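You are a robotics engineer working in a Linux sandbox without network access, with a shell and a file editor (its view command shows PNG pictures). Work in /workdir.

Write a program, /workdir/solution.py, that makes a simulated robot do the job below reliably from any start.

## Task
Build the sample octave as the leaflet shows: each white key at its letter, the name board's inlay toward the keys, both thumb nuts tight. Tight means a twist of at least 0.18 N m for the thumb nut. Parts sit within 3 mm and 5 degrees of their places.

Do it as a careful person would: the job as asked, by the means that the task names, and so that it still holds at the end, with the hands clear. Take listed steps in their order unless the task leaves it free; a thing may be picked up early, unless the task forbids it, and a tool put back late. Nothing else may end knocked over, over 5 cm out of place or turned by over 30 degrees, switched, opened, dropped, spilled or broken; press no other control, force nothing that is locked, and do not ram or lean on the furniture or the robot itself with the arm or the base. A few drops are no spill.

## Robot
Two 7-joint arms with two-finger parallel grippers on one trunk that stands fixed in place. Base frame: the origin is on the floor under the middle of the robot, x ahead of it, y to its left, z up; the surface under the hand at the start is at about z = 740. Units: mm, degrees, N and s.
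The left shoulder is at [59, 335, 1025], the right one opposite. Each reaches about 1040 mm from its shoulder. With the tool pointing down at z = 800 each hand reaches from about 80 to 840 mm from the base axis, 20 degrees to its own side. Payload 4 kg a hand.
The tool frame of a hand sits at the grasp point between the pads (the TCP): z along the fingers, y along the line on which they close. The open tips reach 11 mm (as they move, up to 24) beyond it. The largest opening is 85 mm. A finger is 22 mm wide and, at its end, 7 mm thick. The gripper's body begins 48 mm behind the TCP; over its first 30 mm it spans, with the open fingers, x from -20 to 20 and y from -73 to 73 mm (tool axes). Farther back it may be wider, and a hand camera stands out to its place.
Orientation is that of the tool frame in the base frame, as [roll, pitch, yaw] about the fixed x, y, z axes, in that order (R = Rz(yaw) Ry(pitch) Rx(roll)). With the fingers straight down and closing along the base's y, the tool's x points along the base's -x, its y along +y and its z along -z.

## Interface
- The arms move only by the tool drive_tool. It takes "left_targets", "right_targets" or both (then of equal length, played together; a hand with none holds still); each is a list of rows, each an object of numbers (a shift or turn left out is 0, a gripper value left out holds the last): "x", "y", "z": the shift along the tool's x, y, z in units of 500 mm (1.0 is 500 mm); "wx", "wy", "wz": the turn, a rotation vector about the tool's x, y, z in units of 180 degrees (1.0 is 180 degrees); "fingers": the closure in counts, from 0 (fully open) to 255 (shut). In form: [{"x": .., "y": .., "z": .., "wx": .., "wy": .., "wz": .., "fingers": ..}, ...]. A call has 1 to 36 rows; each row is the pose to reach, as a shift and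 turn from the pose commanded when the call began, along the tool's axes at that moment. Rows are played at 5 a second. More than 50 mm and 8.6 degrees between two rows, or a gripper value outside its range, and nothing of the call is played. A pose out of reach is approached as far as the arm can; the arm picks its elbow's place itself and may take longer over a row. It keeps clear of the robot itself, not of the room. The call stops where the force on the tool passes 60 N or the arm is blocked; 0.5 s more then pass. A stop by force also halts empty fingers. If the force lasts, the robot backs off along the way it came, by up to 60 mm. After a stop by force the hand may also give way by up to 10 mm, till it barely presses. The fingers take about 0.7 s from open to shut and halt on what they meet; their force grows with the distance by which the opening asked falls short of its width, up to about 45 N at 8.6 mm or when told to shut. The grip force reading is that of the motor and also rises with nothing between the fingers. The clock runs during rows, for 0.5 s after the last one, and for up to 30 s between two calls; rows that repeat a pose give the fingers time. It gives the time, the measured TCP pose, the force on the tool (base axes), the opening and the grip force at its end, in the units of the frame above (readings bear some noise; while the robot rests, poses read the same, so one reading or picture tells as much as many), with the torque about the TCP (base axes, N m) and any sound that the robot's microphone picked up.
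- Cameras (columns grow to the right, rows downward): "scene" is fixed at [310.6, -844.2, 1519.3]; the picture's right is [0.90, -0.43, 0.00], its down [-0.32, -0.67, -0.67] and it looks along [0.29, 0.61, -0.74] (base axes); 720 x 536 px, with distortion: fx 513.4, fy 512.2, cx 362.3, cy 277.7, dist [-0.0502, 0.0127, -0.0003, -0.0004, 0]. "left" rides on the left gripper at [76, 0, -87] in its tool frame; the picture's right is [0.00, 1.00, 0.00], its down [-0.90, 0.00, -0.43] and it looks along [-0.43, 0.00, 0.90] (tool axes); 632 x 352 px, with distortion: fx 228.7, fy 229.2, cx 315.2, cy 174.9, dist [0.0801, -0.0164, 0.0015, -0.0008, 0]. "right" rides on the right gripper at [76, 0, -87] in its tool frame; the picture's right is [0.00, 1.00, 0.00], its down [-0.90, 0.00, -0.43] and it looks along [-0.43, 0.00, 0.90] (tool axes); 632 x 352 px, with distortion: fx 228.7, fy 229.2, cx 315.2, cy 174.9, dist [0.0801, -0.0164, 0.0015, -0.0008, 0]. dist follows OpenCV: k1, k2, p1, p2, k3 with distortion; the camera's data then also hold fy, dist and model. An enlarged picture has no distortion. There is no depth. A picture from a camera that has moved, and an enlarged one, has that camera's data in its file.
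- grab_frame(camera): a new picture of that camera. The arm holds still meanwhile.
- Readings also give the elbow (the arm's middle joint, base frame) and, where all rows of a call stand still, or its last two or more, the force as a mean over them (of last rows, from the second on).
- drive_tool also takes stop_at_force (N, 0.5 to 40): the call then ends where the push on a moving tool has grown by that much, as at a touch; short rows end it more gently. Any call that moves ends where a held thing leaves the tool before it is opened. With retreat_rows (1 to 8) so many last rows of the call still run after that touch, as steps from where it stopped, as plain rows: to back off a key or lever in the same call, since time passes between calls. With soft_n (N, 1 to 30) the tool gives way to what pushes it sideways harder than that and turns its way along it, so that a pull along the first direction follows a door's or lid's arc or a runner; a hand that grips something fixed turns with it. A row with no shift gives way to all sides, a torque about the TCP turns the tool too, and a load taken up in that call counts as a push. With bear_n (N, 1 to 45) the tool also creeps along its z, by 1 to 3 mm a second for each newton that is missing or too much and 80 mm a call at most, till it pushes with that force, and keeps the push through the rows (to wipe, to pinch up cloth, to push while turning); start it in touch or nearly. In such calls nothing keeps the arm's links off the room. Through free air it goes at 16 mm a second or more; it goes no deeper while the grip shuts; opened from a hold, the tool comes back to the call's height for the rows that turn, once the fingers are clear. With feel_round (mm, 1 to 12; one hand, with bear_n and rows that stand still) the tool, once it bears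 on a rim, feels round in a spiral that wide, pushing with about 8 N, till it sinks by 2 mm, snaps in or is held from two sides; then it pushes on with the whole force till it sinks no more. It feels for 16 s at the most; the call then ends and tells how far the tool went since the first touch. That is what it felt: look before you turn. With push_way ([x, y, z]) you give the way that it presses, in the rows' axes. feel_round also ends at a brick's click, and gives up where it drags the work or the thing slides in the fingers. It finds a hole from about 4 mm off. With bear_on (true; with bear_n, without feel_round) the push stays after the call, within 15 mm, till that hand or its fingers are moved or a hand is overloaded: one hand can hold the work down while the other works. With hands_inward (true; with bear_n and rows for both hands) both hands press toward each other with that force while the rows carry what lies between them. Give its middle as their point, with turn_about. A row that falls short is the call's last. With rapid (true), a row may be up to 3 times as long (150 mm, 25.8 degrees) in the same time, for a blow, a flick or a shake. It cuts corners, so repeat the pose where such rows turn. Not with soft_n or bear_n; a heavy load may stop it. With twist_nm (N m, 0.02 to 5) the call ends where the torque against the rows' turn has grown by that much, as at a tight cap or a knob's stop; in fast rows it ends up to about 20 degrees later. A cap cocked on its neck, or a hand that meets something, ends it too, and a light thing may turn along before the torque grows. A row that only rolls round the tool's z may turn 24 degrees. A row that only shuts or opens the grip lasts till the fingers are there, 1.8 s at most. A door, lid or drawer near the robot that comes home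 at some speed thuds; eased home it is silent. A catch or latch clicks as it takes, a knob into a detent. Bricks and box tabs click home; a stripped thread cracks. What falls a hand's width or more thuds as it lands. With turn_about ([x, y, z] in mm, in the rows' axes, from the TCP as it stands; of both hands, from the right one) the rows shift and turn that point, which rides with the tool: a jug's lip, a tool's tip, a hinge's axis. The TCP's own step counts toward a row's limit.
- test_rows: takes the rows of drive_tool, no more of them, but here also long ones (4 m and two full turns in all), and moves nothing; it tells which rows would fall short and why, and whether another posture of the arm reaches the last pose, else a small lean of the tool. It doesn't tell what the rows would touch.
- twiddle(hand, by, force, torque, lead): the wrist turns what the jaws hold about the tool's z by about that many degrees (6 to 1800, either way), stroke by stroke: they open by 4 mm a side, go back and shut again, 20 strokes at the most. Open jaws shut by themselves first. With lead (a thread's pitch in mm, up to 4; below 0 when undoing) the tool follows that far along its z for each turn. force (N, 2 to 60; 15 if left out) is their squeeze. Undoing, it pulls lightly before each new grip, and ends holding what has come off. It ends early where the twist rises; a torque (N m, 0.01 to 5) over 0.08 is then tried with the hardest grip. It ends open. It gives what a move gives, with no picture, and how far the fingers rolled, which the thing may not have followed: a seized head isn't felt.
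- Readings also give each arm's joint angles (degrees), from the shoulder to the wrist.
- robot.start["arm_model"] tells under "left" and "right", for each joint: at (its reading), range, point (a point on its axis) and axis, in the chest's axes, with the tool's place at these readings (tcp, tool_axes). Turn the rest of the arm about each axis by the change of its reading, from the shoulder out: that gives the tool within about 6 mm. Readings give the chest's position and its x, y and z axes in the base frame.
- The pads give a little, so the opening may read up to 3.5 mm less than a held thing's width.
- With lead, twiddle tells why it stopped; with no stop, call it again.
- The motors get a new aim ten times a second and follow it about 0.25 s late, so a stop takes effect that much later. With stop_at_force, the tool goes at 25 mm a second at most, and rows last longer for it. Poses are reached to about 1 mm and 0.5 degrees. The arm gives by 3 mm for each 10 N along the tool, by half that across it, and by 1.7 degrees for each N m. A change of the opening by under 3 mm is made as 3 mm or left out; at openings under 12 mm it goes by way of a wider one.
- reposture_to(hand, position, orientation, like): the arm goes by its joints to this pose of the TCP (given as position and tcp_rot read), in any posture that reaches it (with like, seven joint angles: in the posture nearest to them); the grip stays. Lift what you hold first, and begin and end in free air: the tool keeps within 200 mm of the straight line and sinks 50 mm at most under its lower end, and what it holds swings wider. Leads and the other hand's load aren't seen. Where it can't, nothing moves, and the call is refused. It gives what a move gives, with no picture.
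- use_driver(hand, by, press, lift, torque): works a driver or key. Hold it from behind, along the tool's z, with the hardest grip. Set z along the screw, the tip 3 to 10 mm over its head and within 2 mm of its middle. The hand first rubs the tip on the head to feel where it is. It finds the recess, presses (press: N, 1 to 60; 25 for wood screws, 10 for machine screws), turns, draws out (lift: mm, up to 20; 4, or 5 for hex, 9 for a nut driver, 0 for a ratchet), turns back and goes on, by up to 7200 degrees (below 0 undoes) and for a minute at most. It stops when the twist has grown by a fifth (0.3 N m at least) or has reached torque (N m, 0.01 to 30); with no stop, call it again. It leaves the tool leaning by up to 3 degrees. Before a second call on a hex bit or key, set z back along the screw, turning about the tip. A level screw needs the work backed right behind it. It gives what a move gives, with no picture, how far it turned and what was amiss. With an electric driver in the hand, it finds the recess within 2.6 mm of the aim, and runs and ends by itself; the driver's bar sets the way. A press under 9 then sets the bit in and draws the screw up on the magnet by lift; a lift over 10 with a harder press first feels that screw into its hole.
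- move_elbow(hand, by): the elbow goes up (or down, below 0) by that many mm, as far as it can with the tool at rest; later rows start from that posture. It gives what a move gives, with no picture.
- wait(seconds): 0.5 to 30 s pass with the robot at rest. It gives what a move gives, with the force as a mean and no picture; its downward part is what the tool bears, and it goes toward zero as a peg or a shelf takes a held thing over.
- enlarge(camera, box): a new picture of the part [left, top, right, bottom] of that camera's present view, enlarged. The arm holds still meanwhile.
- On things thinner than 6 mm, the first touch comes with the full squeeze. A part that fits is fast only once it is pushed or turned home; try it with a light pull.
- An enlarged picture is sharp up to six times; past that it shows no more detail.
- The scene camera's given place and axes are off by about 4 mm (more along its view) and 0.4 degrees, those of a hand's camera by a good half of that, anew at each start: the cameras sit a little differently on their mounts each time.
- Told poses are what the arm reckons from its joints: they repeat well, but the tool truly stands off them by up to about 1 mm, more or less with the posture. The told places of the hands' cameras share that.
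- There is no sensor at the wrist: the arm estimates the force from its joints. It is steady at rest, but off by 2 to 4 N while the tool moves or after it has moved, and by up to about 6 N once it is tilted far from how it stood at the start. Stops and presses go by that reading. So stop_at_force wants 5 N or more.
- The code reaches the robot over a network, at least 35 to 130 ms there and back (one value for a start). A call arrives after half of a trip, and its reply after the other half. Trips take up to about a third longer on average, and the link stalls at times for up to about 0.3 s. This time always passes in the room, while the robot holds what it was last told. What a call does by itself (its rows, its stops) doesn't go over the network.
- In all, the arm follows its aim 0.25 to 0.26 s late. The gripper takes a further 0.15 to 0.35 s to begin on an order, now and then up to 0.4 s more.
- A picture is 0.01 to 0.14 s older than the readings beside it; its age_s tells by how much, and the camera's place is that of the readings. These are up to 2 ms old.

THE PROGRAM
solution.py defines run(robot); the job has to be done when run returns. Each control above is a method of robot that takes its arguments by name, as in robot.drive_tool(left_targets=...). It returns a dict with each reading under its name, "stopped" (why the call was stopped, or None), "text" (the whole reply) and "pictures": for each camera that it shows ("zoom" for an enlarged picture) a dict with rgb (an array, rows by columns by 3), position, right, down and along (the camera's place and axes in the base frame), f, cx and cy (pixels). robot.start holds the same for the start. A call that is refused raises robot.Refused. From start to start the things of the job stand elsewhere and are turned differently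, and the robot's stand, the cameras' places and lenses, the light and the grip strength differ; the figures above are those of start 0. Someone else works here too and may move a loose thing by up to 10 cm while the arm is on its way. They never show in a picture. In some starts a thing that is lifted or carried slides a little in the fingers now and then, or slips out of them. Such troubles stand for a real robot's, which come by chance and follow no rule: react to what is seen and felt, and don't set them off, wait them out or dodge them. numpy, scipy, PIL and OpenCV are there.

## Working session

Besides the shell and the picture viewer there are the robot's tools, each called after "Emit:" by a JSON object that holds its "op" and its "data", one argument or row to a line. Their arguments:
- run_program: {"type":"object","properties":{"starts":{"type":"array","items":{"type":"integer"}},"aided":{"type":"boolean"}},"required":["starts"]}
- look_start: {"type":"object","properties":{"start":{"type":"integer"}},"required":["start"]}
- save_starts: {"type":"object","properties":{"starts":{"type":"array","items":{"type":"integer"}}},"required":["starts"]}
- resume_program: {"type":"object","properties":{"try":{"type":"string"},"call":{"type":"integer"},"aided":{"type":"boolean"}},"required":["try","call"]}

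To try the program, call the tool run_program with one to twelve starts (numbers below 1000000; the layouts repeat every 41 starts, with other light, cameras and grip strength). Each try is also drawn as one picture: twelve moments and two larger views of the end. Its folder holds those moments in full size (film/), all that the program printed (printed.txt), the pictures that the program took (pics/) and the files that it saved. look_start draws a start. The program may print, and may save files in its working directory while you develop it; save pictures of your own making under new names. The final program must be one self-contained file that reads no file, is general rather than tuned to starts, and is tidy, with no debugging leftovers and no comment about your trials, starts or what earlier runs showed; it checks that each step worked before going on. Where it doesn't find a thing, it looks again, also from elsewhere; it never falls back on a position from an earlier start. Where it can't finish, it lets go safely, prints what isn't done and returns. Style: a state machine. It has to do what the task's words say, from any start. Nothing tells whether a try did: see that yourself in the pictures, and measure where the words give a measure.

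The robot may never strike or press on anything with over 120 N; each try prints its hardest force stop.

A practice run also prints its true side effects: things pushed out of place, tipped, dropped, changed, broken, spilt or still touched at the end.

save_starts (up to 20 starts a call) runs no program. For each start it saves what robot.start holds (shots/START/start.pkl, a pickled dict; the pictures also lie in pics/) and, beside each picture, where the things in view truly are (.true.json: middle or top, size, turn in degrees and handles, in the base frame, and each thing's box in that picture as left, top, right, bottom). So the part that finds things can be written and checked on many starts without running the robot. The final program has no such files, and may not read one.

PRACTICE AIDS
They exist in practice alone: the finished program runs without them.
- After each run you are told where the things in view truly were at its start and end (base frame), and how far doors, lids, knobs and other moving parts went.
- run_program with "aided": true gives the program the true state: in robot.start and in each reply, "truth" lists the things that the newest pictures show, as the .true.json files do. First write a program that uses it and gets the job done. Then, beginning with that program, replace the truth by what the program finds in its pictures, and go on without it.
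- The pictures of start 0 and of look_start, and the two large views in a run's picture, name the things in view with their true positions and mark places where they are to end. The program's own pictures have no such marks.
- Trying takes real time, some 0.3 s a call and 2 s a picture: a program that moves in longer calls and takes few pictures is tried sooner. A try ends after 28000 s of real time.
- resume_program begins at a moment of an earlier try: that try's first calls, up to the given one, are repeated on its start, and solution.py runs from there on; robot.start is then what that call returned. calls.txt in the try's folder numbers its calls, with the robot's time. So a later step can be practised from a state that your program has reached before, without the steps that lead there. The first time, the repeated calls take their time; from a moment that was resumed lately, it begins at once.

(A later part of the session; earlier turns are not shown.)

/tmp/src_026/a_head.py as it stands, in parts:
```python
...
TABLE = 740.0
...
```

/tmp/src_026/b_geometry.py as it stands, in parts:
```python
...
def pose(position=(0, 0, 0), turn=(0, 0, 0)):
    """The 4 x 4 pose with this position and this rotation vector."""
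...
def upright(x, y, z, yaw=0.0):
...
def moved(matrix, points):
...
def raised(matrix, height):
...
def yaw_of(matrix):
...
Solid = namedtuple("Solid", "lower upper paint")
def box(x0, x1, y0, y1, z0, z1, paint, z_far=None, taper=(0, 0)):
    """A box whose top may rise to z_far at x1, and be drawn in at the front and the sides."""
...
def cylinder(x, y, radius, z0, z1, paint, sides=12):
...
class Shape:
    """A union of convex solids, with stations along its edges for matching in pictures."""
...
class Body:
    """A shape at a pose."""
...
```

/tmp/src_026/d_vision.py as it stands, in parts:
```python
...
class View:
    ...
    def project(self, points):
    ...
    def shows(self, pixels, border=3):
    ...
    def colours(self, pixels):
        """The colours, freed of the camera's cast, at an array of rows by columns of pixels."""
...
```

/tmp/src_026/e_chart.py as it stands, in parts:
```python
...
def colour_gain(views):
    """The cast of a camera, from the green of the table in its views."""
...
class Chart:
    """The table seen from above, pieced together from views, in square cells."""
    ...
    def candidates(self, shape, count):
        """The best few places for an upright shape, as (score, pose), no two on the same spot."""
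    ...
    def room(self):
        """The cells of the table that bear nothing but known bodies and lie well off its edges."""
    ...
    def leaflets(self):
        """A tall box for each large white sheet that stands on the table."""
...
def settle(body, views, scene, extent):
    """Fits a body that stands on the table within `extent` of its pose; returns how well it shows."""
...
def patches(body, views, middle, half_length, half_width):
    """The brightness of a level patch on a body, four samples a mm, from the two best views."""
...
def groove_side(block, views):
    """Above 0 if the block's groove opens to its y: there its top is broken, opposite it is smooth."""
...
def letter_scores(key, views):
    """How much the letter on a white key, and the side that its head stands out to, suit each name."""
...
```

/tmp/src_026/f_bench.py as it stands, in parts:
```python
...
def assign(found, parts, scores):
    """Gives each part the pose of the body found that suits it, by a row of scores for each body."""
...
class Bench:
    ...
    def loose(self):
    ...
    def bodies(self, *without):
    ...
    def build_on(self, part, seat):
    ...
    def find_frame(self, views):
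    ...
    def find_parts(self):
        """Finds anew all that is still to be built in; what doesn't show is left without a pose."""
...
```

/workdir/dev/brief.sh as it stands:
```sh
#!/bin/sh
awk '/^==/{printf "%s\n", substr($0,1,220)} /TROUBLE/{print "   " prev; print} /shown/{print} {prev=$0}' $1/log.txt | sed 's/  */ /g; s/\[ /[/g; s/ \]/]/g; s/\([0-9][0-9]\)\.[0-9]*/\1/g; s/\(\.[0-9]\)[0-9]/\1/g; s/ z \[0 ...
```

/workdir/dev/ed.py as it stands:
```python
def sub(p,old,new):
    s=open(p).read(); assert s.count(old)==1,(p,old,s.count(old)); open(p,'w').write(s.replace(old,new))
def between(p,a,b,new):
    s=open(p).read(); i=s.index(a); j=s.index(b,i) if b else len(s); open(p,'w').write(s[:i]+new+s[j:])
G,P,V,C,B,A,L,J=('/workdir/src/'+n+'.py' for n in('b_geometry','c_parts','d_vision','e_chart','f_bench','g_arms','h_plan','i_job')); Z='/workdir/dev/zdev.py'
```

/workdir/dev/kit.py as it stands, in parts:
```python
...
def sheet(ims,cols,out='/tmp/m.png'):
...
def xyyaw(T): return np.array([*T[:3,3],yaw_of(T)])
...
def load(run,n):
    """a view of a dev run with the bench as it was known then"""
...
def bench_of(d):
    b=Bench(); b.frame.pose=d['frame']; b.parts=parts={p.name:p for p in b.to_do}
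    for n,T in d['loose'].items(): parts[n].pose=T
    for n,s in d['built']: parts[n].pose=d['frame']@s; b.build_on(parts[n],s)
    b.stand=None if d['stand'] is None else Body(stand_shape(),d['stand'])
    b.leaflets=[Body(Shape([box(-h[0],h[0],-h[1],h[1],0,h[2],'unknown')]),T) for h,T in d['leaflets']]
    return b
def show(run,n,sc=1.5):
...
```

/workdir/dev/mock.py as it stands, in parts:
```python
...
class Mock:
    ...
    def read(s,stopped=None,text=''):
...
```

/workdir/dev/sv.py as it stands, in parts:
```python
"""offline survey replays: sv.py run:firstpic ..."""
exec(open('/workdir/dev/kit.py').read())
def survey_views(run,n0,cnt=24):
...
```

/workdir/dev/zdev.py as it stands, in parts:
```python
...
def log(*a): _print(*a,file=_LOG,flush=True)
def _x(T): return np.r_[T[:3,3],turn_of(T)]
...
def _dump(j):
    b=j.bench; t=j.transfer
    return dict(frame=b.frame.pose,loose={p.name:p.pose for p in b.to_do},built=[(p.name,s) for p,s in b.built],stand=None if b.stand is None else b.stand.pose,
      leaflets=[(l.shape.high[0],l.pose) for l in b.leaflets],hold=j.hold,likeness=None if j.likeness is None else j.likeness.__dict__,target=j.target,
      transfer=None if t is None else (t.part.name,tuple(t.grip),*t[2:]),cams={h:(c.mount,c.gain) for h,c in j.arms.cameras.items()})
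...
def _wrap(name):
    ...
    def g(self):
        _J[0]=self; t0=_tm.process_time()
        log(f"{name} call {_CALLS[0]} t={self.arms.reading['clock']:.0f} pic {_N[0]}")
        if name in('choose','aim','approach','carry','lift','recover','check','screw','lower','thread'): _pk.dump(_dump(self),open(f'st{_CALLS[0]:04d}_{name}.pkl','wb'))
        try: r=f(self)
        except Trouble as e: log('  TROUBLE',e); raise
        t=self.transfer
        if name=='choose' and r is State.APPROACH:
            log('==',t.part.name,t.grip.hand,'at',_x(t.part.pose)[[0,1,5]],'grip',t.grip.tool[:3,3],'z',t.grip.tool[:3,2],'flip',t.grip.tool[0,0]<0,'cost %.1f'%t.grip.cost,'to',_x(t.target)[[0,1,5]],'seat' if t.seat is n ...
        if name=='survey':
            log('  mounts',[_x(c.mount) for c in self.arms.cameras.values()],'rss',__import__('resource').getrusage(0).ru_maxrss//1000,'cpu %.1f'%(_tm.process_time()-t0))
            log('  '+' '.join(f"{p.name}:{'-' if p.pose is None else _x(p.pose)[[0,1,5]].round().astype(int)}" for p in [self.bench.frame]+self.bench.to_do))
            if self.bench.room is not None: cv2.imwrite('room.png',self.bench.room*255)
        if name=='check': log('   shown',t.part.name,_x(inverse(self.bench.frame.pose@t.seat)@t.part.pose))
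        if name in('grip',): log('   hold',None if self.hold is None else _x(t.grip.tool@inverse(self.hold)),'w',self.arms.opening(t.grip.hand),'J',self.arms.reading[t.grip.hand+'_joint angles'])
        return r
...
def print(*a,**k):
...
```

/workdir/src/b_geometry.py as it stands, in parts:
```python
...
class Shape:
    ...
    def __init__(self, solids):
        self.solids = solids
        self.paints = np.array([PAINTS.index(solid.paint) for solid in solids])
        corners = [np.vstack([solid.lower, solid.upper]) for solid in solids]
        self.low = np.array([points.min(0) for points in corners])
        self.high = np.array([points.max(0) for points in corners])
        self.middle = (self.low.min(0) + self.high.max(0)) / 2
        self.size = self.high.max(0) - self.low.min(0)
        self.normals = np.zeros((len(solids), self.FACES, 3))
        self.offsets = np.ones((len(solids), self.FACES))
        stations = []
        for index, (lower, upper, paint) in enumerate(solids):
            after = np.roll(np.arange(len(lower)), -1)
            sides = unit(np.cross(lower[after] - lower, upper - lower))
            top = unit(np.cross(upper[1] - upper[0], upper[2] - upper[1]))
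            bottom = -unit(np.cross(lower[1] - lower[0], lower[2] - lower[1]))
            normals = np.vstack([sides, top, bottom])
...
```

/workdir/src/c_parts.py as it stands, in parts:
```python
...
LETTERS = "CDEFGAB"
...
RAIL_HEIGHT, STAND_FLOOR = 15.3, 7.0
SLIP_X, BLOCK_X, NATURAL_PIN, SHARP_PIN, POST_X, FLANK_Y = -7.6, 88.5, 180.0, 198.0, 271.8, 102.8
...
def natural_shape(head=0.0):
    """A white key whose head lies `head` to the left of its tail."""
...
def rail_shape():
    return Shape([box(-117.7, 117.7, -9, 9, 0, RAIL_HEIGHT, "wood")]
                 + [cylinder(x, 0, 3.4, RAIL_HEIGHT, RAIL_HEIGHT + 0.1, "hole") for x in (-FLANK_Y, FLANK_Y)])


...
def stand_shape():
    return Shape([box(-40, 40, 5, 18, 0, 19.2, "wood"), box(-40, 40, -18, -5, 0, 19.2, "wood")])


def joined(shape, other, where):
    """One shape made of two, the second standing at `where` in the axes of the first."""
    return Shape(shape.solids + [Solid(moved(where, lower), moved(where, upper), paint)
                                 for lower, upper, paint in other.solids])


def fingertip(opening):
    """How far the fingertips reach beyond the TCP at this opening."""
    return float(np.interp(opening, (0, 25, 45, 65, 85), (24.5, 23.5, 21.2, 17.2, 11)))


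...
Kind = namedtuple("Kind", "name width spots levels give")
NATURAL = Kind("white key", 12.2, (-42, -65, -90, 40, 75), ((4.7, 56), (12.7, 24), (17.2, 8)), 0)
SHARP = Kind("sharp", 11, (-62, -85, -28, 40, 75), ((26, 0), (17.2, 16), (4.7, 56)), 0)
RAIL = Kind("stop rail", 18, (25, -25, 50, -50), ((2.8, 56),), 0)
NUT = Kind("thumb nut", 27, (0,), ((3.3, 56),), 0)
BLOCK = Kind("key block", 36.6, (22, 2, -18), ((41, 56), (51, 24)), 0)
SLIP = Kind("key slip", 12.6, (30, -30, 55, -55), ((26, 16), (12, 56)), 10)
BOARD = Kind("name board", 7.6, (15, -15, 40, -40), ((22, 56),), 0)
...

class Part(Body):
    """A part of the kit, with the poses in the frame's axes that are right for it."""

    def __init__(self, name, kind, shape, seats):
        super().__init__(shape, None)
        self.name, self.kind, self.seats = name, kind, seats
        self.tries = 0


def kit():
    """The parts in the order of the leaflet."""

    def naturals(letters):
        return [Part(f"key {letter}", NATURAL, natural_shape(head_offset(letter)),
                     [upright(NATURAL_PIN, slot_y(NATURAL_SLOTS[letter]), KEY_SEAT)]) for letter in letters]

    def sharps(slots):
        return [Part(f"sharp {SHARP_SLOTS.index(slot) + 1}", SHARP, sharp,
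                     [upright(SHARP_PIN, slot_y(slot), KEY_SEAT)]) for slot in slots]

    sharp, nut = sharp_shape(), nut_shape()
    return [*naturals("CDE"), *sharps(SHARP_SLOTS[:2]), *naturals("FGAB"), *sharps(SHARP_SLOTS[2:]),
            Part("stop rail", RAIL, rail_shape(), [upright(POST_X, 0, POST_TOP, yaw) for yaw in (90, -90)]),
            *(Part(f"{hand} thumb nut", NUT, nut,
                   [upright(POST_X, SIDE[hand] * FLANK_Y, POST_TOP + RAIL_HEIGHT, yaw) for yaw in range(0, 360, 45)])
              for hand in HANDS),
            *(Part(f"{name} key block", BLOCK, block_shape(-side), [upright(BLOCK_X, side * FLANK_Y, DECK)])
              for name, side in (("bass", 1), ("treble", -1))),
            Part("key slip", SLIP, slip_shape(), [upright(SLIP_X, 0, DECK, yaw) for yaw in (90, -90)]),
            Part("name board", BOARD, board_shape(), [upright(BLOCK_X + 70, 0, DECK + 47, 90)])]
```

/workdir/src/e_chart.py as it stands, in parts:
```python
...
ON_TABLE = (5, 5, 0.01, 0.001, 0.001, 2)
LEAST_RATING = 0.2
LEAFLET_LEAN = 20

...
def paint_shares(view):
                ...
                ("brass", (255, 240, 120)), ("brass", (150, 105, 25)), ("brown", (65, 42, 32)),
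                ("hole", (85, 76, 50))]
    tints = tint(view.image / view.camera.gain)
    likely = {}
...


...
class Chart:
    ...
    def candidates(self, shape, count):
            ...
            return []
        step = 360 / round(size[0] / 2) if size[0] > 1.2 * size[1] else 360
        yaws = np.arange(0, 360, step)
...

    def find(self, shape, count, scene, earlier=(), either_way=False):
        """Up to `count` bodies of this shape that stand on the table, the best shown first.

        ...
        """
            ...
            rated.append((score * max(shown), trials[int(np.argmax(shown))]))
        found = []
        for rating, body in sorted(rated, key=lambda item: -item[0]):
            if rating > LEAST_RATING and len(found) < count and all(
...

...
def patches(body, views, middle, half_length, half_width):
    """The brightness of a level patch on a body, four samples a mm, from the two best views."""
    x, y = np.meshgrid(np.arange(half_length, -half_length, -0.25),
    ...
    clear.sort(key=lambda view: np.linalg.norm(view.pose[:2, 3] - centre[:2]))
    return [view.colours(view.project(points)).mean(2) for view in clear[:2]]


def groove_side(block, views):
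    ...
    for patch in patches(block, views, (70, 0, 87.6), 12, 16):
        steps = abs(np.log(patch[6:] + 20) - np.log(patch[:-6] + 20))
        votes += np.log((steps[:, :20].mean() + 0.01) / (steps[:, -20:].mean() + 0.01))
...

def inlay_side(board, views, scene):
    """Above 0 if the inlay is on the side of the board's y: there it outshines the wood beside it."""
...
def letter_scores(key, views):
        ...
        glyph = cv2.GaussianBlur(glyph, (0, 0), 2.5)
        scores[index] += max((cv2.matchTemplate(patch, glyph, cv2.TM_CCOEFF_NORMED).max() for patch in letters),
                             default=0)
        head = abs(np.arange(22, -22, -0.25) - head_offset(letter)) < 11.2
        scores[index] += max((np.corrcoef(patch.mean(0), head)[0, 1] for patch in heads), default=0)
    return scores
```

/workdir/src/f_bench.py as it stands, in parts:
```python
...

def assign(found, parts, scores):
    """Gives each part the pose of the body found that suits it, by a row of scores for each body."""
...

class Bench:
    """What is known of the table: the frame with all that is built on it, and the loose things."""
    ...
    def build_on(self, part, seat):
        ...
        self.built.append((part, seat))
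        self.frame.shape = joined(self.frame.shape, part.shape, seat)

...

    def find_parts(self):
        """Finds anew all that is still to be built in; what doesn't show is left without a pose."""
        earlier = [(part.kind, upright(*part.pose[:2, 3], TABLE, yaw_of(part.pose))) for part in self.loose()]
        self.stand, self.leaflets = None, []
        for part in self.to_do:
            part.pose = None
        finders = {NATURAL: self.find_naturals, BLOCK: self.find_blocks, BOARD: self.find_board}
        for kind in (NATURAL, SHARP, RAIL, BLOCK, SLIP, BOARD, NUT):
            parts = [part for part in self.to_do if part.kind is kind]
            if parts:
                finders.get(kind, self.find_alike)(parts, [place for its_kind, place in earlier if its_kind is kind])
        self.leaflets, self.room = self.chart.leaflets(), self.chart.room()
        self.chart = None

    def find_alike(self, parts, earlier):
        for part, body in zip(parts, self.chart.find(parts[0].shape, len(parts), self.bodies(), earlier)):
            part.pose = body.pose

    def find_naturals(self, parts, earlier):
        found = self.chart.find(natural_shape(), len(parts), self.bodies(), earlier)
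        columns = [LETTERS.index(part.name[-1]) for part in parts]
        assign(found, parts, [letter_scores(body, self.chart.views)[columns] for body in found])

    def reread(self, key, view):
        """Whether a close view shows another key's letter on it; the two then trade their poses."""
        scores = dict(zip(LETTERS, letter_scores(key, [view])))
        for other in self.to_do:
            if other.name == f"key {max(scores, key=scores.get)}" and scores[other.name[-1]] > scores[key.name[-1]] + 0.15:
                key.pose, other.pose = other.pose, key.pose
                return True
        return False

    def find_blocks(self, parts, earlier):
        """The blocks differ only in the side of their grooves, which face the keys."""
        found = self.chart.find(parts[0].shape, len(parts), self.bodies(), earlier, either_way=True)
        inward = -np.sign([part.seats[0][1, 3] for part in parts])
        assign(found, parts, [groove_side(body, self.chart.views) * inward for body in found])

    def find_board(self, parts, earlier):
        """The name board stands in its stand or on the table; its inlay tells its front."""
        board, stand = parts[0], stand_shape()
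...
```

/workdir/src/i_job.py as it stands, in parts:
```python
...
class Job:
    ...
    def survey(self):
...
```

```bash
cd /workdir; cat dev/sv.py; cat > /tmp/a.py <<'EOF'
exec(open('/workdir/dev/kit.py').read())
import re
def best(run,n0,P,half=(130,95),k=0):
    vs=[load(run,n) for n in range(n0+1,n0+33)]; P=np.array(P,float)
    def sc(v):
        u=v.project(P); h,w=v.rgb.shape[:2]; return np.linalg.norm((u-(w/2,h/2))/(w,h))
    v=sorted(vs,key=sc)[k]; u=v.project(P).astype(int)+200
    im=cv2.copyMakeBorder(v.rgb[:,:,::-1],200,200,200,200,0)[u[1]-half[1]:u[1]+half[1],u[0]-half[0]:u[0]+half[0]]
    im=cv2.resize(im,None,fx=1.2,fy=1.2,interpolation=cv2.INTER_CUBIC); cv2.putText(im,v.name,(4,16),0,.5,(0,255,255),1); return im
ims=[]
for s,n0,b,nuts in [(82,44,(791,389),(735,-530)),(84,44,(765,340),(725,-560)),(86,45,(773,311),(740,-620)),(88,44,(869,369),(760,-520))]:
    r=f'030_start{s}'; ims+=[best(r,n0,(*b,750)),best(r,n0,(*b,750),k=1),best(r,n0,(*nuts,750)),best(r,n0,(*nuts,750),k=1)]
sheet(ims,4)
EOF
python3 /tmp/a.py; for s in 82 84 86 88; do grep "^  frame:" runs/030_start$s/log.txt | sed 's/  */ /g; s/\[ /[/g' | grep -o "stop rail.*"; done
```

```text
"""offline survey replays: sv.py run:firstpic ..."""
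exec(open('/workdir/dev/kit.py').read())
def survey_views(run,n0,cnt=24):
    vs=[load(run,n) for n in range(n0+1,n0+1+cnt)]
    d=load(run,n0+cnt+1).d['state']; cams={}
    for h,(m,g) in d['cams'].items(): cams[h]=Camera(); cams[h].mount,cams[h].gain=(CAM_T@m if np.linalg.norm(m[:3,3])<30 else m),g
    for v in vs: v.camera=cams[v.d['hand']]
    b=bench_of(vs[0].d['state']) if vs[0].d['state']['frame'] is not None else Bench()
    return vs,b
def blocks_report(vs,b):
    ch=b.chart
    for sc,place in ch.candidates(block_shape(1),4):
        tr=[Body(block_shape(1),place@upright(0,0,0,y)) for y in (0,180)]
        sh=[settle(t,vs,b.bodies(),12) for t in tr]
        print('  cand %.2f'%sc,[(xyyaw(t.pose)[[0,1,3]].round().tolist(),round(s,2)) for t,s in zip(tr,sh)])
if __name__=='__main__':
  for a in sys.argv[1:]:
    run,n=a.split(':'); vs,b=survey_views(run,int(n)); b.find_frame(vs)
    orig=Bench.find_blocks
    def fb(self,parts,e): orig(self,parts,e); print([round(groove_side(p,vs),2) for p in parts if p.pose is not None])
    Bench.find_blocks=fb; b.find_parts(); Bench.find_blocks=orig
    print(a,' '.join(f"{p.name}:{'-' if p.pose is None else xyyaw(p.pose)[[0,1,3]].round().astype(int)}" for p in b.to_do if p.pose is None or p.kind in(BLOCK,SLIP)))
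stop rail:[540 -587 -3] left thumb nut:[774 -514 -5] right thumb nut:[691 -542 -2] bass key block:[528 388 10] treble key block:[554 -525 180] key slip:[660 455 -2] name board:[790 390 -164]
stop rail:[540 -586 -2] left thumb nut:[691 -542 -1] right thumb nut:[763 -573 12] bass key block:[548 403 10] treble key block:[559 -525 179] key slip:[662 451 171] name board:[790 391 -165]
stop rail:[565 -635 -180] left thumb nut:[758 -551 0] right thumb nut:[691 -570 -2] bass key block:[566 350 -3] treble key block:[545 -573 -8] key slip:[815 395 177] name board:[765 340 -180]
stop rail:[565 -635 -180] left thumb nut:[759 -550 -5] right thumb nut:[695 -529 -2] bass key block:[565 350 -4] treble key block:[545 -572 -8] key slip:[818 396 -3] name board:[763 341 179]
stop rail:[687 -699 8] left thumb nut:[863 -533 -2] right thumb nut:[673 -627 -6] bass key block:[552 298 1] treble key block:[546 -623 11] key slip:[501 365 176] name board:[772 312 -169]
stop rail:[683 -699 7] left thumb nut:[672 -626 -2] right thumb nut:[669 781 0] bass key block:[555 303 5] treble key block:[545 -623 10] key slip:[505 366 -4] name board:-
stop rail:[570 -585 -180] left thumb nut:[796 -578 -6] right thumb nut:[807 -516 -2] bass key block:[534 399 -8] treble key block:[563 -519 3] key slip:[594 462 -177] name board:[869 370 -168]
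stop rail:[570 -585 -180] left thumb nut:[762 -514 1] right thumb nut:[837 -517 -5] bass key block:[536 399 -8] treble key block:[583 -519 -10] key slip:[597 462 3] name board:-
```

View /tmp/m.png

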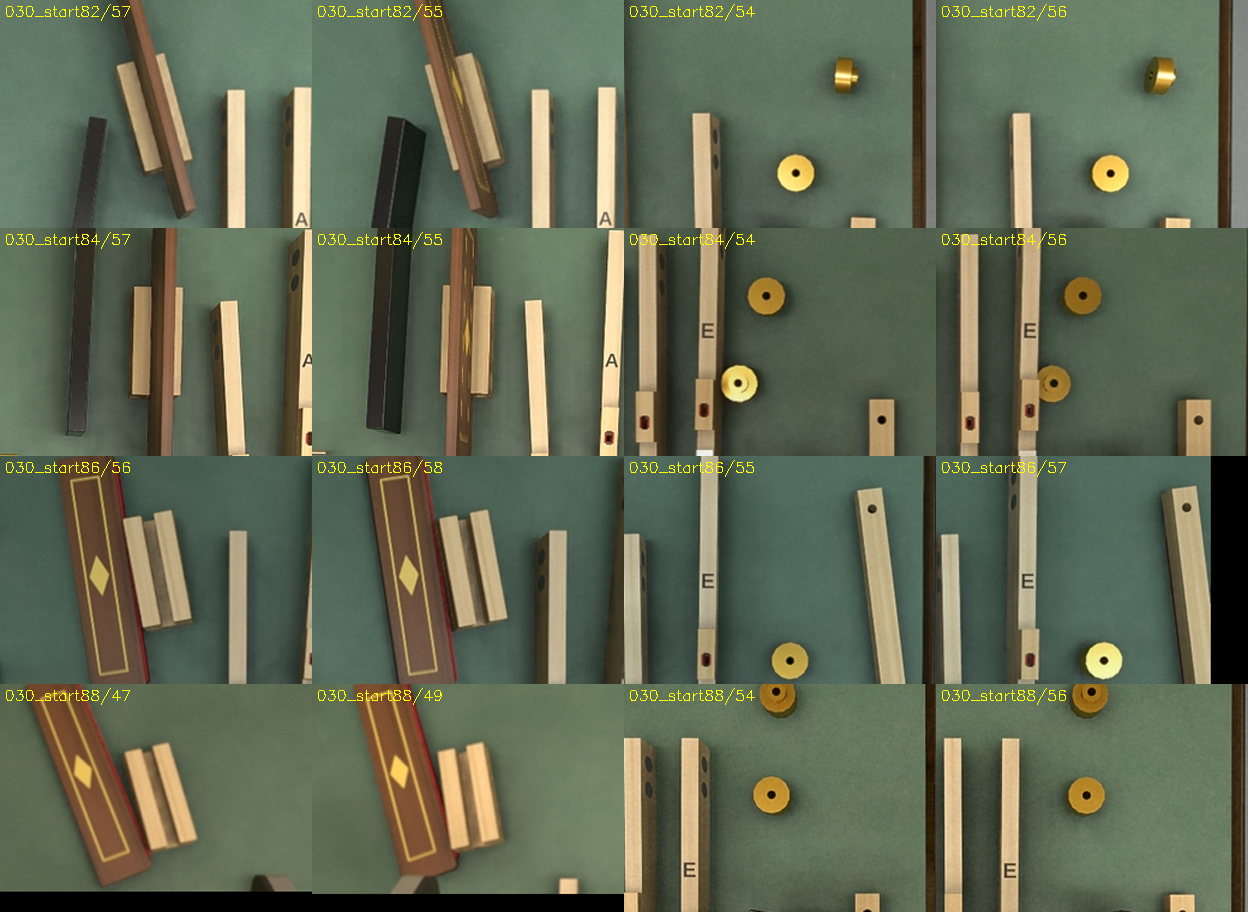

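```bash
cd /workdir; grep -B3 "treble key block trouble" runs/030_start84/log.txt | cut -c1-200; cat >> /tmp/a.py <<'EOF'
ims=[show('030_start84',41,0.65)[:,50:362]]
for s,n0,ps in [(83,38,[(499,598),(300,-400)]),(85,39,[(427,397),(420,-440)]),(87,38,[(340,-320),(420,-520)]),(89,39,[(380,560),(300,-360),(356,713),(260,-560),(348,359)])]:
    ims+=[best(f'030_start{s}',n0,(*p,750)) for p in ps]
sheet(ims,4)
EOF
python3 /tmp/a.py
```

```text
   feel from [ 0.57 -1.06 61.44] [ 0.    0.1  -0.04] to [-0.43 -0.26  0.64] [ 0.   -0.   -0.04] F [0.  2.3 0. ] w 24.9
RES dropped sharp 1 [ 661.13 -329.4    -0.14]
   fit v042 6 q 0.45 [ 0.75  0.33 -0.    0.   -0.   -0.82]
RES treble key block trouble the treble key block is not where it was
```

View /tmp/m.png

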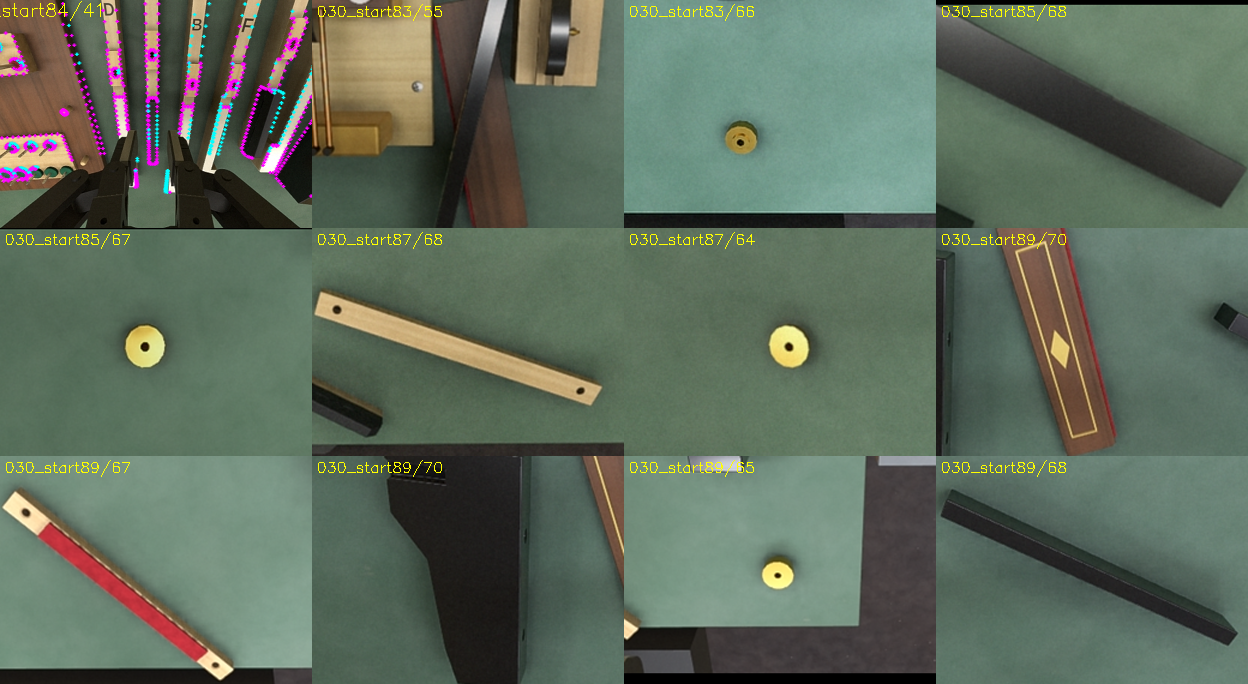

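```bash
cd /workdir; python3 - <<'EOF'
s=open('/tmp/a.py').read().split("ims=[]")[0]
s+='''
ims=[]
for s,n0,p in [(85,39,(420,-440)),(87,38,(420,-520)),(89,39,(260,-560)),(82,44,(763,-573))]:
    for k in range(5): ims.append(cv2.resize(best(f'030_start{s}',n0,(*p,750),(50,45),k),None,fx=2,fy=2,interpolation=cv2.INTER_CUBIC))
sheet(ims,5)
'''
open('/tmp/b.py','w').write(s)
EOF
python3 /tmp/b.py
```

```text
(no output)
```

View /tmp/m.png

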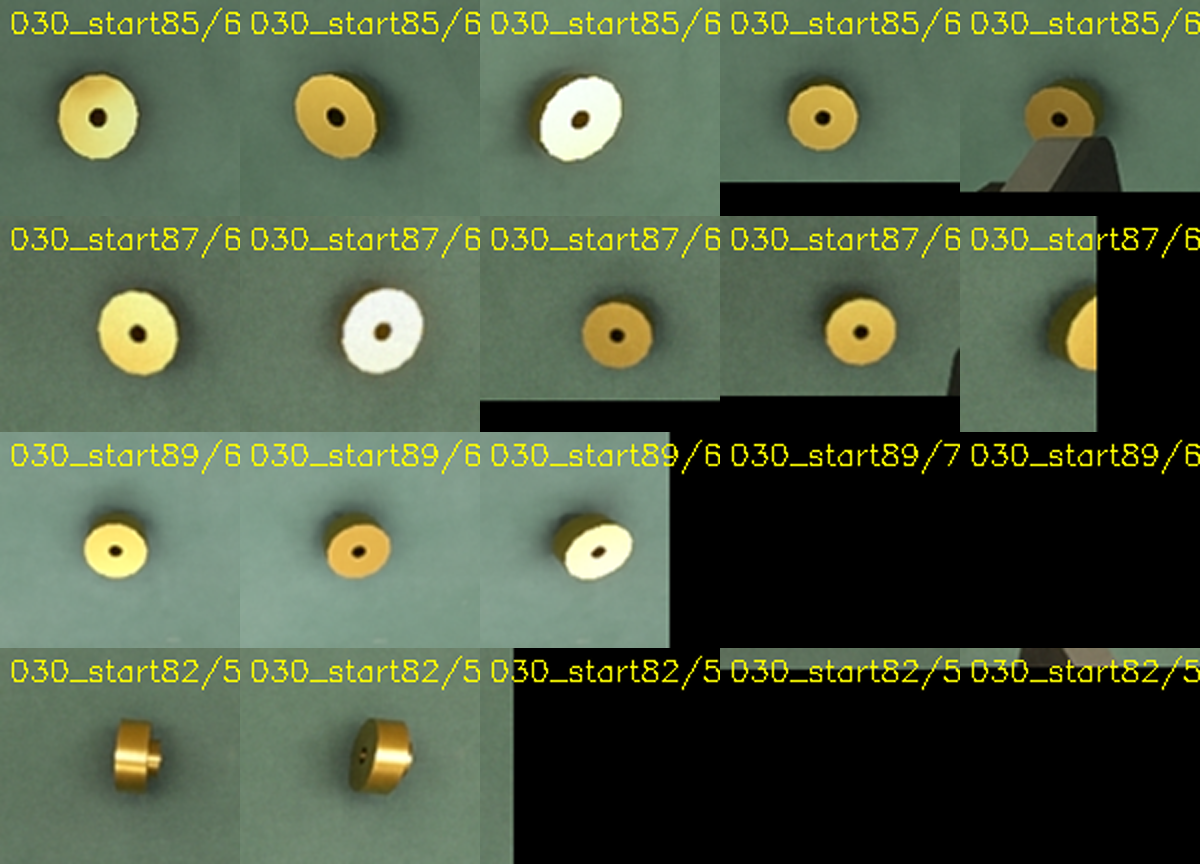

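```bash
cd /workdir; grep -h "== name board" runs/0[12]*/log.txt | grep -c table; sed -n 431,435p runs/026_start56/log.txt | cut -c1-150; cat > /tmp/e.py <<'EOF'
exec(open('/workdir/dev/ed.py').read())
sub(P,'''    return Shape([box(-117.7, 117.7, -9, 9, 0, RAIL_HEIGHT, "wood")]
                 + [cylinder(x, 0, 3.4, RAIL_HEIGHT, RAIL_HEIGHT + 0.1, "hole") for x in (-FLANK_Y, FLANK_Y)])''',
'''    return Shape([box(-117.7, 117.7, -9, 9, 0, RAIL_HEIGHT, "wood"), box(-84, 84, -8, 8, -0.1, 0, "red")]
                 + [cylinder(x, 0, 3.4, -0.1, RAIL_HEIGHT + 0.1, "hole") for x in (-FLANK_Y, FLANK_Y)])''')
sub(P,'''    return Shape([box(-40, 40, 5, 18, 0, 19.2, "wood"), box(-40, 40, -18, -5, 0, 19.2, "wood")])''',
'''    return Shape([box(-40, 40, 5, 18, 0, 19.2, "wood"), box(-40, 40, -18, -5, 0, 19.2, "wood"),
                  box(-40, 40, -5, 5, 0, STAND_FLOOR, "wood")])''')
between(P,'def joined(','def fingertip','''def placed(shape, where):
    """The solids of a shape that stands at `where`."""
    return [Solid(moved(where, lower), moved(where, upper), paint) for lower, upper, paint in shape.solids]


''')
between(P,'class Part(Body):','def kit():','''# The turns that a fall may leave a part in, each with the width and the spots of a grip on it.
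# Long parts roll about their length; the nut turns about its y.
FALLS = {NATURAL: dict.fromkeys((90, -90), (25, (-42, 40, -65, 75))),
         SHARP: dict.fromkeys((90, -90), (24.2, (-28, 40, 75))),
         RAIL: {90: (17, RAIL.spots), 180: (18, RAIL.spots)},
         NUT: {90: (27, (2.5, -9.5)), 180: (27, (2.2, -2.2))},
         BLOCK: dict.fromkeys((90, -90), (62, (-22,))),
         SLIP: {90: (34, SLIP.spots)},
         BOARD: {90: (45, (*BOARD.spots, 65, -65))}}

# own: the pose of the upright part's axes in those of the lie.
Lie = namedtuple("Lie", "turn kind shape own")


@lru_cache(maxsize=None)
def lies(kind, shape):
    """The ways that a part may lie, by their turns; each is like a part of another kind that stands upright."""
    found = {0: Lie(0, kind, shape, np.eye(4))}
    for turn, (width, spots) in FALLS.get(kind, {}).items():
        own = pose(turn=(0, turn, 0) if kind is NUT else (turn, 0, 0)) @ pose((0, 0, -width / 2))
        own = raised(own, -Shape(placed(shape, own)).low[:, 2].min())
        fallen = Kind(f"fallen {kind.name}", width, spots, ((1, 56),), 0)
        found[turn] = Lie(turn, fallen, Shape(placed(shape, own)), own)
    return found


class Part(Body):
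    """A part of the kit, with the poses in the frame's axes that are right for it."""

    def __init__(self, name, kind, shape, seats):
        super().__init__(shape, None)
        self.name, self.seats, self.lies = name, seats, lies(kind, shape)
        self.turn, self.kind, self.shape, self.own = self.lies[0]
        self.is_nut = kind is NUT
        self.tries = 0

    def lay(self, turn):
        self.turn, self.kind, self.shape, self.own = self.lies[turn]

    def better_lie(self):
        """The lie of a fallen part that is a quarter turn nearer to upright."""
        return self.lies[self.turn - 90 * np.sign(self.turn)]


''')
# chart
sub(C,'''                ("hole", (85, 76, 50))]''','''                ("hole", (85, 76, 50)), ("red", (190, 45, 55))]''')
sub(C,'''        step = 360 / round(size[0] / 2) if size[0] > 1.2 * size[1] else 360''','''        step = 360 if shape.is_round else 360 / max(round(size[0] / 2), 36)''')
sub(G,'''        self.normals = np.zeros((len(solids), self.FACES, 3))''','''        self.is_round = abs(self.size[0] - self.size[1]) < 1
        self.normals = np.zeros((len(solids), self.FACES, 3))''')
between(C,'    def find(self, shape, count','        found = []\n        for rating','''    def rate(self, shape, count, scene, earlier, either_way):
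        """Bodies of this shape on the table, each with a rating of how well it shows.

        The `earlier` places of such bodies are tried as well as those that the chart suggests.
        """
        again = [(self.scores(shape, moved(place, shape.middle)[None, :2], yaw_of(place), 200)[0], place)
                 for place in earlier]
        for score, place in self.candidates(shape, count + 3) + again:
            trials = [Body(shape, place @ upright(0, 0, 0, yaw)) for yaw in (0, 180)[:1 + either_way]]
            shown = [settle(body, self.views, scene, 12) for body in trials]
            if max(shown) < 0.6 and score > 0.45:
                shown = [settle(body, self.views, scene, 40) for body in trials]
            yield score * max(shown), trials[int(np.argmax(shown))]

    def find(self, shape, count, scene, earlier=(), either_way=False, fallen=()):
        """Up to `count` bodies of this shape or of one of its `fallen` shapes, the best shown first."""
        rated = list(self.rate(shape, count, scene, earlier, either_way))
        for other in fallen:
            rated += [(FALLEN_ODDS * rating, body) for rating, body in self.rate(other, 0, scene, (), True)]
''')
sub(C,'LEAST_RATING = 0.2\n','LEAST_RATING, FALLEN_ODDS = 0.2, 0.8\n')
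sub(C,'''    """The brightness of a level patch on a body, four samples a mm, from the two best views."""''','''    """The colours of a level patch on a body, four samples a mm, from the two best views."""''')
sub(C,'''    return [view.colours(view.project(points)).mean(2) for view in clear[:2]]''','''    return [view.colours(view.project(points)) for view in clear[:2]]''')
sub(C,'''        steps = abs(np.log(patch[6:] + 20) - np.log(patch[:-6] + 20))''','''        level = np.log(patch.mean(2) + 20)
        steps = abs(level[6:] - level[:-6])''')
sub(C,'''def inlay_side(''','''def felt_side(body, views):
    """Above 0 if a part that lies on its side has its strip of red felt on the side of its y."""
    votes = 0.0
    for patch in patches(body, views, (0, 0, body.shape.size[2] / 2), 70, body.shape.size[1] / 2 + 6):
        redness = np.median(np.log((patch[..., 0] + 10) / (patch[..., 1] + 10)), 0)
        votes += redness[:48].max() - redness[-48:].max()
    return votes


def inlay_side(''')
sub(C,'''        scores[index] += max((cv2.matchTemplate(patch, glyph, cv2.TM_CCOEFF_NORMED).max() for patch in letters),
                             default=0)''','''        scores[index] += max((cv2.matchTemplate(patch.mean(2), glyph, cv2.TM_CCOEFF_NORMED).max()
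                              for patch in letters), default=0)''')
sub(C,'np.corrcoef(patch.mean(0), head)','np.corrcoef(patch.mean((0, 2)), head)')
# bench
between(B,'def assign(','class Bench:','')
sub(B,'''        self.frame.shape = joined(self.frame.shape, part.shape, seat)''','''        self.frame.shape = Shape(self.frame.shape.solids + placed(part.shape, seat))''')
between(B,'    def find_parts(self):',None,'''    def find_parts(self):
        """Finds anew all that is still to be built in; what doesn't show is left without a pose."""
        earlier = [(part.kind, upright(*part.pose[:2, 3], TABLE, yaw_of(part.pose))) for part in self.loose()]
        self.stand, self.leaflets = None, []
        for part in self.to_do:
            part.lay(0)
            part.pose = None
        finders = {NATURAL: self.find_naturals, BLOCK: self.find_blocks, BOARD: self.find_board}
        for kind in (NATURAL, SHARP, RAIL, BLOCK, SLIP, BOARD, NUT):
            parts = [part for part in self.to_do if part.kind is kind]
            if parts:
                finders.get(kind, self.find_alike)(parts, [place for its_kind, place in earlier if its_kind is kind])
        for part in self.loose():
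            if part.turn == 90 and part.lies[0].kind in (RAIL, BOARD) and felt_side(part, self.chart.views) < 0:
                part.pose = part.pose @ upright(0, 0, 0, 180)
        self.leaflets, self.room = self.chart.leaflets(), self.chart.room()
        self.chart = None

    def find_alike(self, parts, earlier, shape=None, suit=None, either_way=False):
        """Finds parts of one kind, fallen ones too after the first survey.

        `suit` tells for an upright body how well it suits each of the parts.
        """
        shape = shape or parts[0].shape
        turns = {lie.shape: turn for turn, lie in lies(parts[0].kind, shape).items()}
        fallen = [] if self.room is None else list(turns)[1:]
        found = self.chart.find(shape, len(parts), self.bodies(), earlier, either_way, fallen)
        scores = np.zeros((len(found), len(parts)))
        for row, body in zip(scores, found):
            row += suit(body) if suit and body.shape is shape else 0
        for row, column in zip(*linear_sum_assignment(-scores)):
            parts[column].lay(turns[found[row].shape])
            parts[column].pose = found[row].pose

    def find_naturals(self, parts, earlier):
        columns = [LETTERS.index(part.name[-1]) for part in parts]
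        self.find_alike(parts, earlier, PLAIN_NATURAL, lambda body: letter_scores(body, self.chart.views)[columns])

    def find_blocks(self, parts, earlier):
        """The blocks differ only in the side of their grooves, which face the keys."""
        inward = -np.sign([part.seats[0][1, 3] for part in parts])
        self.find_alike(parts, earlier, suit=lambda body: groove_side(body, self.chart.views) * inward, either_way=True)

    def find_board(self, parts, earlier):
        """The name board is in its stand or on the table; its inlay tells its front."""
        board, stand = parts[0], stand_shape()
        in_stand = Shape(stand.solids + placed(board.shape, upright(0, 0, STAND_FLOOR)))
        for body in self.chart.find(in_stand, 1, self.bodies(), earlier):
            self.stand, board.pose = Body(stand, body.pose), raised(body.pose, STAND_FLOOR)
        if board.pose is None:
            self.find_alike(parts, earlier)
            self.stand = next(iter(self.chart.find(stand, 1, self.bodies())), None)
        if board.pose is not None and not board.turn and inlay_side(board, self.chart.views, self.bodies()) < 0:
            board.pose = board.pose @ upright(0, 0, 0, 180)

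    def reread(self, key, view):
        """Whether a close view shows another key's letter on it; the two then trade their places."""
        scores = dict(zip(LETTERS, letter_scores(key, [view])))
        best = max(scores, key=scores.get)
        for other in self.to_do:
            if other.name == f"key {best}" and scores[best] > scores[key.name[-1]] + 0.15:
                key.pose, other.pose = other.pose, key.pose
                key.lay(other.turn)
                other.lay(0)
                return True
        return False

    def other_way_up(self, nut, view):
        """Whether a close view shows the nut the other way up than was thought; it is then laid so."""
        this, other = (Body(nut.lies[turn].shape, nut.pose) for turn in (nut.turn, 180 - nut.turn))
        if settle(other, [view], self.bodies(nut), 6) < settle(this, [view], self.bodies(nut), 6) + 0.1:
            return False
        nut.lay(180 - nut.turn)
        nut.pose = other.pose
        return True
''')
sub(B,'''class Bench:''','''PLAIN_NATURAL = natural_shape()


class Bench:''')
sub(Z,"loose={p.name:p.pose for p in b.to_do},","loose={p.name:p.pose for p in b.to_do},turns={p.name:p.turn for p in b.to_do},")
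sub(Z,"    for n,s in d['built']: parts[n].pose=d['frame']@s; b.build_on(parts[n],s)\n","    for n,t in d.get('turns',{}).items(): parts[n].lay(t)\n    for n,s in d['built']: parts[n].pose=d['frame']@s; b.build_on(parts[n],s)\n")
sub(Z,"""_x(p.pose)[[0,1,5]].round().astype(int)}" for p""","""_x(p.pose)[[0,1,5]].round().astype(int)}{'/%d'%p.turn if p.turn else ''}" for p""")
sub('/workdir/dev/kit.py',"    for n,s in d['built']: parts[n].pose=d['frame']@s; b.build_on(parts[n],s)\n","    for n,t in d.get('turns',{}).items(): parts[n].lay(t)\n    for n,s in d['built']: parts[n].pose=d['frame']@s; b.build_on(parts[n],s)\n")
EOF
python3 /tmp/e.py; grep -n "joined" src/* dev/mock.py; cat dev/reg.py; nproc
cat > dev/fall.py <<'EOF'
exec(open('/workdir/dev/kit.py').read())
def views_of(run,n0):
    vs=[load(run,n) for n in range(n0+1,n0+33)]; cams={}
    for v in vs: v.camera=cams.setdefault(v.d['hand'],v.camera)
    for c in cams.values(): c.gain=colour_gain([v for v in vs if v.camera is c])
    return vs
_rate=Chart.rate
def rate(self,shape,*a):
    t=time.process_time(); out=list(_rate(self,shape,*a))
    print('   ',shape.size.round().astype(int),'%.0fs'%(time.process_time()-t),' '.join('%.2f@%d,%d,%d'%(r,*xyyaw(b.pose)[[0,1,3]]) for r,b in sorted(out,key=lambda o:-o[0])[:a[0]*(2 if len(a[2]) else 1)+2] if r>.12))
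    return out
if __name__=='__main__':
  if os.environ.get('V'): Chart.rate=rate
  for a in sys.argv[1:]:
    run,n0=a.split(':'); vs=views_of(run,int(n0)); b=bench_of(vs[0].d['state']); b.room=1; t=time.process_time()
    b.find_frame(vs); b.find_parts()
    print(a,'%.0fs'%(time.process_time()-t),' '.join(f"{p.name}:{'-' if p.pose is None else xyyaw(p.pose)[[0,1,3]].round().astype(int)}{'/%d'%p.turn if p.turn else ''}" for p in b.to_do if p.pose is None or p.turn or p.kind not in(NATURAL,SHARP)),'stand',None if b.stand is None else xyyaw(b.stand.pose).round(),flush=True)
    pickle.dump(dict(loose={p.name:p.pose for p in b.to_do},turns={p.name:p.turn for p in b.to_do},stand=None if b.stand is None else b.stand.pose,room=b.room),open(f'/tmp/fall_{run}.pkl','wb'))
EOF
V=1 python3 dev/fall.py 030_start82:44 030_start89:39 2>&1 | cut -c1-330
```

```text
0
== right thumb nut left at [669.27 703.88   7.03] grip [ 0.06  0.   26.81] z [ 0.14  0.   -0.99] flip False cost 2.7 to [460.   240.     7.03] table 0
approach call 583 t=1130 pic 262
   off 588 left 12 [-8.53 -0.49  5.59] [ 0.33 -1.3  -0.26] F [-19.7, -9.2, 14.4] J [-36.6, 62.6, -10.8, 42.8, 7.5, 69.0, 22.3]
   fit v263 2 q 0.11 [ 1.19  0.66 -0.   -0.   -0.   -0.11]
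  TROUBLE the right thumb nut is not where it was
"""regression of the survey on recorded runs: reg.py run[:k] ... (k-th survey); prints what differs from the run's own result"""
exec(open('/workdir/dev/sv.py').read().split("if __name__")[0])
import re
for a in sys.argv[1:]:
    run,*k=a.split(':'); run=glob.glob(f'/workdir/runs/{run}*')[0]
    ns=[int(m) for m in re.findall(r'^survey call \d+ t=\d+ pic (\d+)',open(run+'/log.txt').read(),re.M)]
    for n in [ns[int(i)] for i in (k[0].split(',') if k else [0])]:
        t0=time.process_time(); vs,b=survey_views(run,n,32); ok=b.find_frame(vs); b.find_parts(); d=load(run,n+33).d['state']['loose']; out=[]
        for p in b.to_do:
            same=[T for q in b.to_do if q.shape is p.shape for T in [d.get(q.name)] if T is not None]
            if p.pose is None: out.append(p.name+' MISSING'+(' (was too)' if d.get(p.name) is None else ''))
            elif not any(np.linalg.norm((T-p.pose)[:3,3])<3 and (p.kind in(NUT,RAIL,SLIP) or abs(wrapped(yaw_of(T)-yaw_of(p.pose)))<2) for T in same): out.append(f"{p.name} {xyyaw(p.pose).round()} was {None if d.get(p.name) is None else xyyaw(d[p.name]).round()}")
        print(os.path.basename(run),n,ok,'leaflets',[l.pose[:2,3].round().tolist() for l in b.leaflets],out,'cpu %.0f'%(time.process_time()-t0),flush=True)
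2
    [376 249  85] 10s 0.62@438,-75,0 0.62@438,-75,0
    [329  22  30] 11s 0.75@567,-234,0 0.74@567,-234,0 0.71@649,90,2 0.71@649,90,2 0.69@653,286,-1 0.66@653,286,-1 0.60@667,-326,0 0.60@667,-326,0 0.58@660,-356,0 0.57@660,-356,0 0.45@589,205,3 0.45@589,205,3 0.45@581,-476,0 0.44@581,-476,0
    [329  30  22] 7s 
    [329  30  22] 7s 0.17@481,-586,177 0.14@626,298,-178
    [278  12  37] 10s 0.71@661,-271,1 0.70@661,-271,1 0.69@697,-403,1 0.69@670,332,0 0.69@670,332,0 0.68@697,-403,1 0.67@579,134,-1 0.66@579,134,-1 0.63@670,242,0 0.63@670,242,0 0.15@514,-582,177
    [278  37  12] 8s 0.12@659,-263,2
    [278  37  12] 7s 
    [235  18  16] 3s 0.87@539,-586,-2 0.87@539,-586,-2 0.22@591,633,179
    [235  16  18] 6s 0.45@540,-587,177 0.14@493,-584,-3
    [235  18  16] 3s 
    [177  36  88] 17s 0.66@548,402,10 0.64@559,-524,179 0.62@559,-524,179 0.51@548,402,10 0.46@548,402,10
    [177  88  36] 7s 0.19@557,-513,5
    [177  88  36] 6s 0.27@559,-519,-179 0.13@549,418,-179
    [242  12  34] 6s 0.60@661,450,171 0.36@661,450,-8 0.14@766,433,170
    [242  34  12] 7s 0.18@849,-147,-94 0.13@662,452,170
    [181  36  52] 5s 0.26@790,391,14 0.25@790,391,-165
    [28 28 15] 4s 0.79@690,-541,-1 0.79@690,-541,-5 0.54@690,-541,-3 0.23@763,-573,11 0.19@665,547,-2 0.18@665,547,-1
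    [15 28 28] 5s 0.48@691,-541,27 0.47@691,-541,76
    [28 28 15] 4s 0.58@691,-541,-2 0.20@665,548,-10
030_start82:44 142s stop rail:[ 540 -586   -2] left thumb nut:[ 691 -542   -1] right thumb nut:[ 764 -574   76]/90 bass key block:[548 403  10] treble key block:[ 559 -525  179] key slip:[662 451 171] name board:[ 790  391 -165] stand [790. 391. 740.  15.]
    [376 249  85] 9s 0.60@452,-75,-1 0.60@452,-75,-1
    [329  22  30] 10s 0.71@638,86,0 0.70@638,86,0 0.68@654,-237,0 0.68@654,-237,0 0.60@726,286,0 0.58@726,286,0 0.58@679,-370,1 0.58@686,-462,0 0.57@686,-462,0 0.56@679,-370,1 0.55@654,-327,0 0.55@654,-327,0 0.45@659,190,1 0.43@659,190,1
    [329  30  22] 6s 
    [329  30  22] 7s 0.12@688,-475,1
    [278  12  37] 7s 0.73@644,132,0 0.71@644,132,0 0.70@690,-277,-2 0.70@690,-277,-2 0.70@634,234,5 0.69@634,234,5 0.67@671,-418,0 0.67@671,-418,0 0.63@668,340,-3 0.63@668,340,-3
    [278  37  12] 8s 0.15@670,-412,0 0.12@690,-269,-1
    [278  37  12] 5s 0.15@690,-283,-2 0.15@671,-421,1
    [235  18  16] 3s 0.22@594,632,179
    [235  16  18] 6s 0.16@567,631,-179
    [235  18  16] 4s 0.40@279,-332,-135
    [177  36  88] 13s 0.63@453,-524,-1 0.61@453,-524,-1 0.37@355,687,-7 0.30@355,687,-7 0.15@393,706,-167 0.15@420,653,-98
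    [177  88  36] 4s 0.34@357,707,173
    [177  88  36] 4s 0.84@356,699,-7 0.22@452,-537,178
    [242  12  34] 6s 0.75@350,357,-114 0.37@350,357,65
    [242  34  12] 5s 0.32@340,362,-114
    [181  36  52] 3s 
    [181   8  45] 2s 
    [181  45   8] 2s 0.61@375,581,16
    [80 36 19] 3s 0.76@762,440,18 0.56@762,440,-161
    [28 28 15] 4s 0.76@924,-509,-2 0.75@924,-509,0 0.74@258,-556,-6 0.64@258,-556,-3 0.21@667,547,-11 0.20@667,546,-5
    [15 28 28] 4s 0.34@922,-509,-104 0.34@923,-510,-71
    [28 28 15] 3s 0.57@926,-509,-6 0.52@255,-558,-2
030_start89:39 125s stop rail:[ 279 -332 -136]/180 left thumb nut:[ 925 -510   -2] right thumb nut:[ 258 -557   -6] bass key block:[357 700  -7]/-90 treble key block:[ 453 -525   -1] key slip:[ 350  358 -115] name board:[ 376  582 -163]/90 stand [763. 440. 740.  18.]
```

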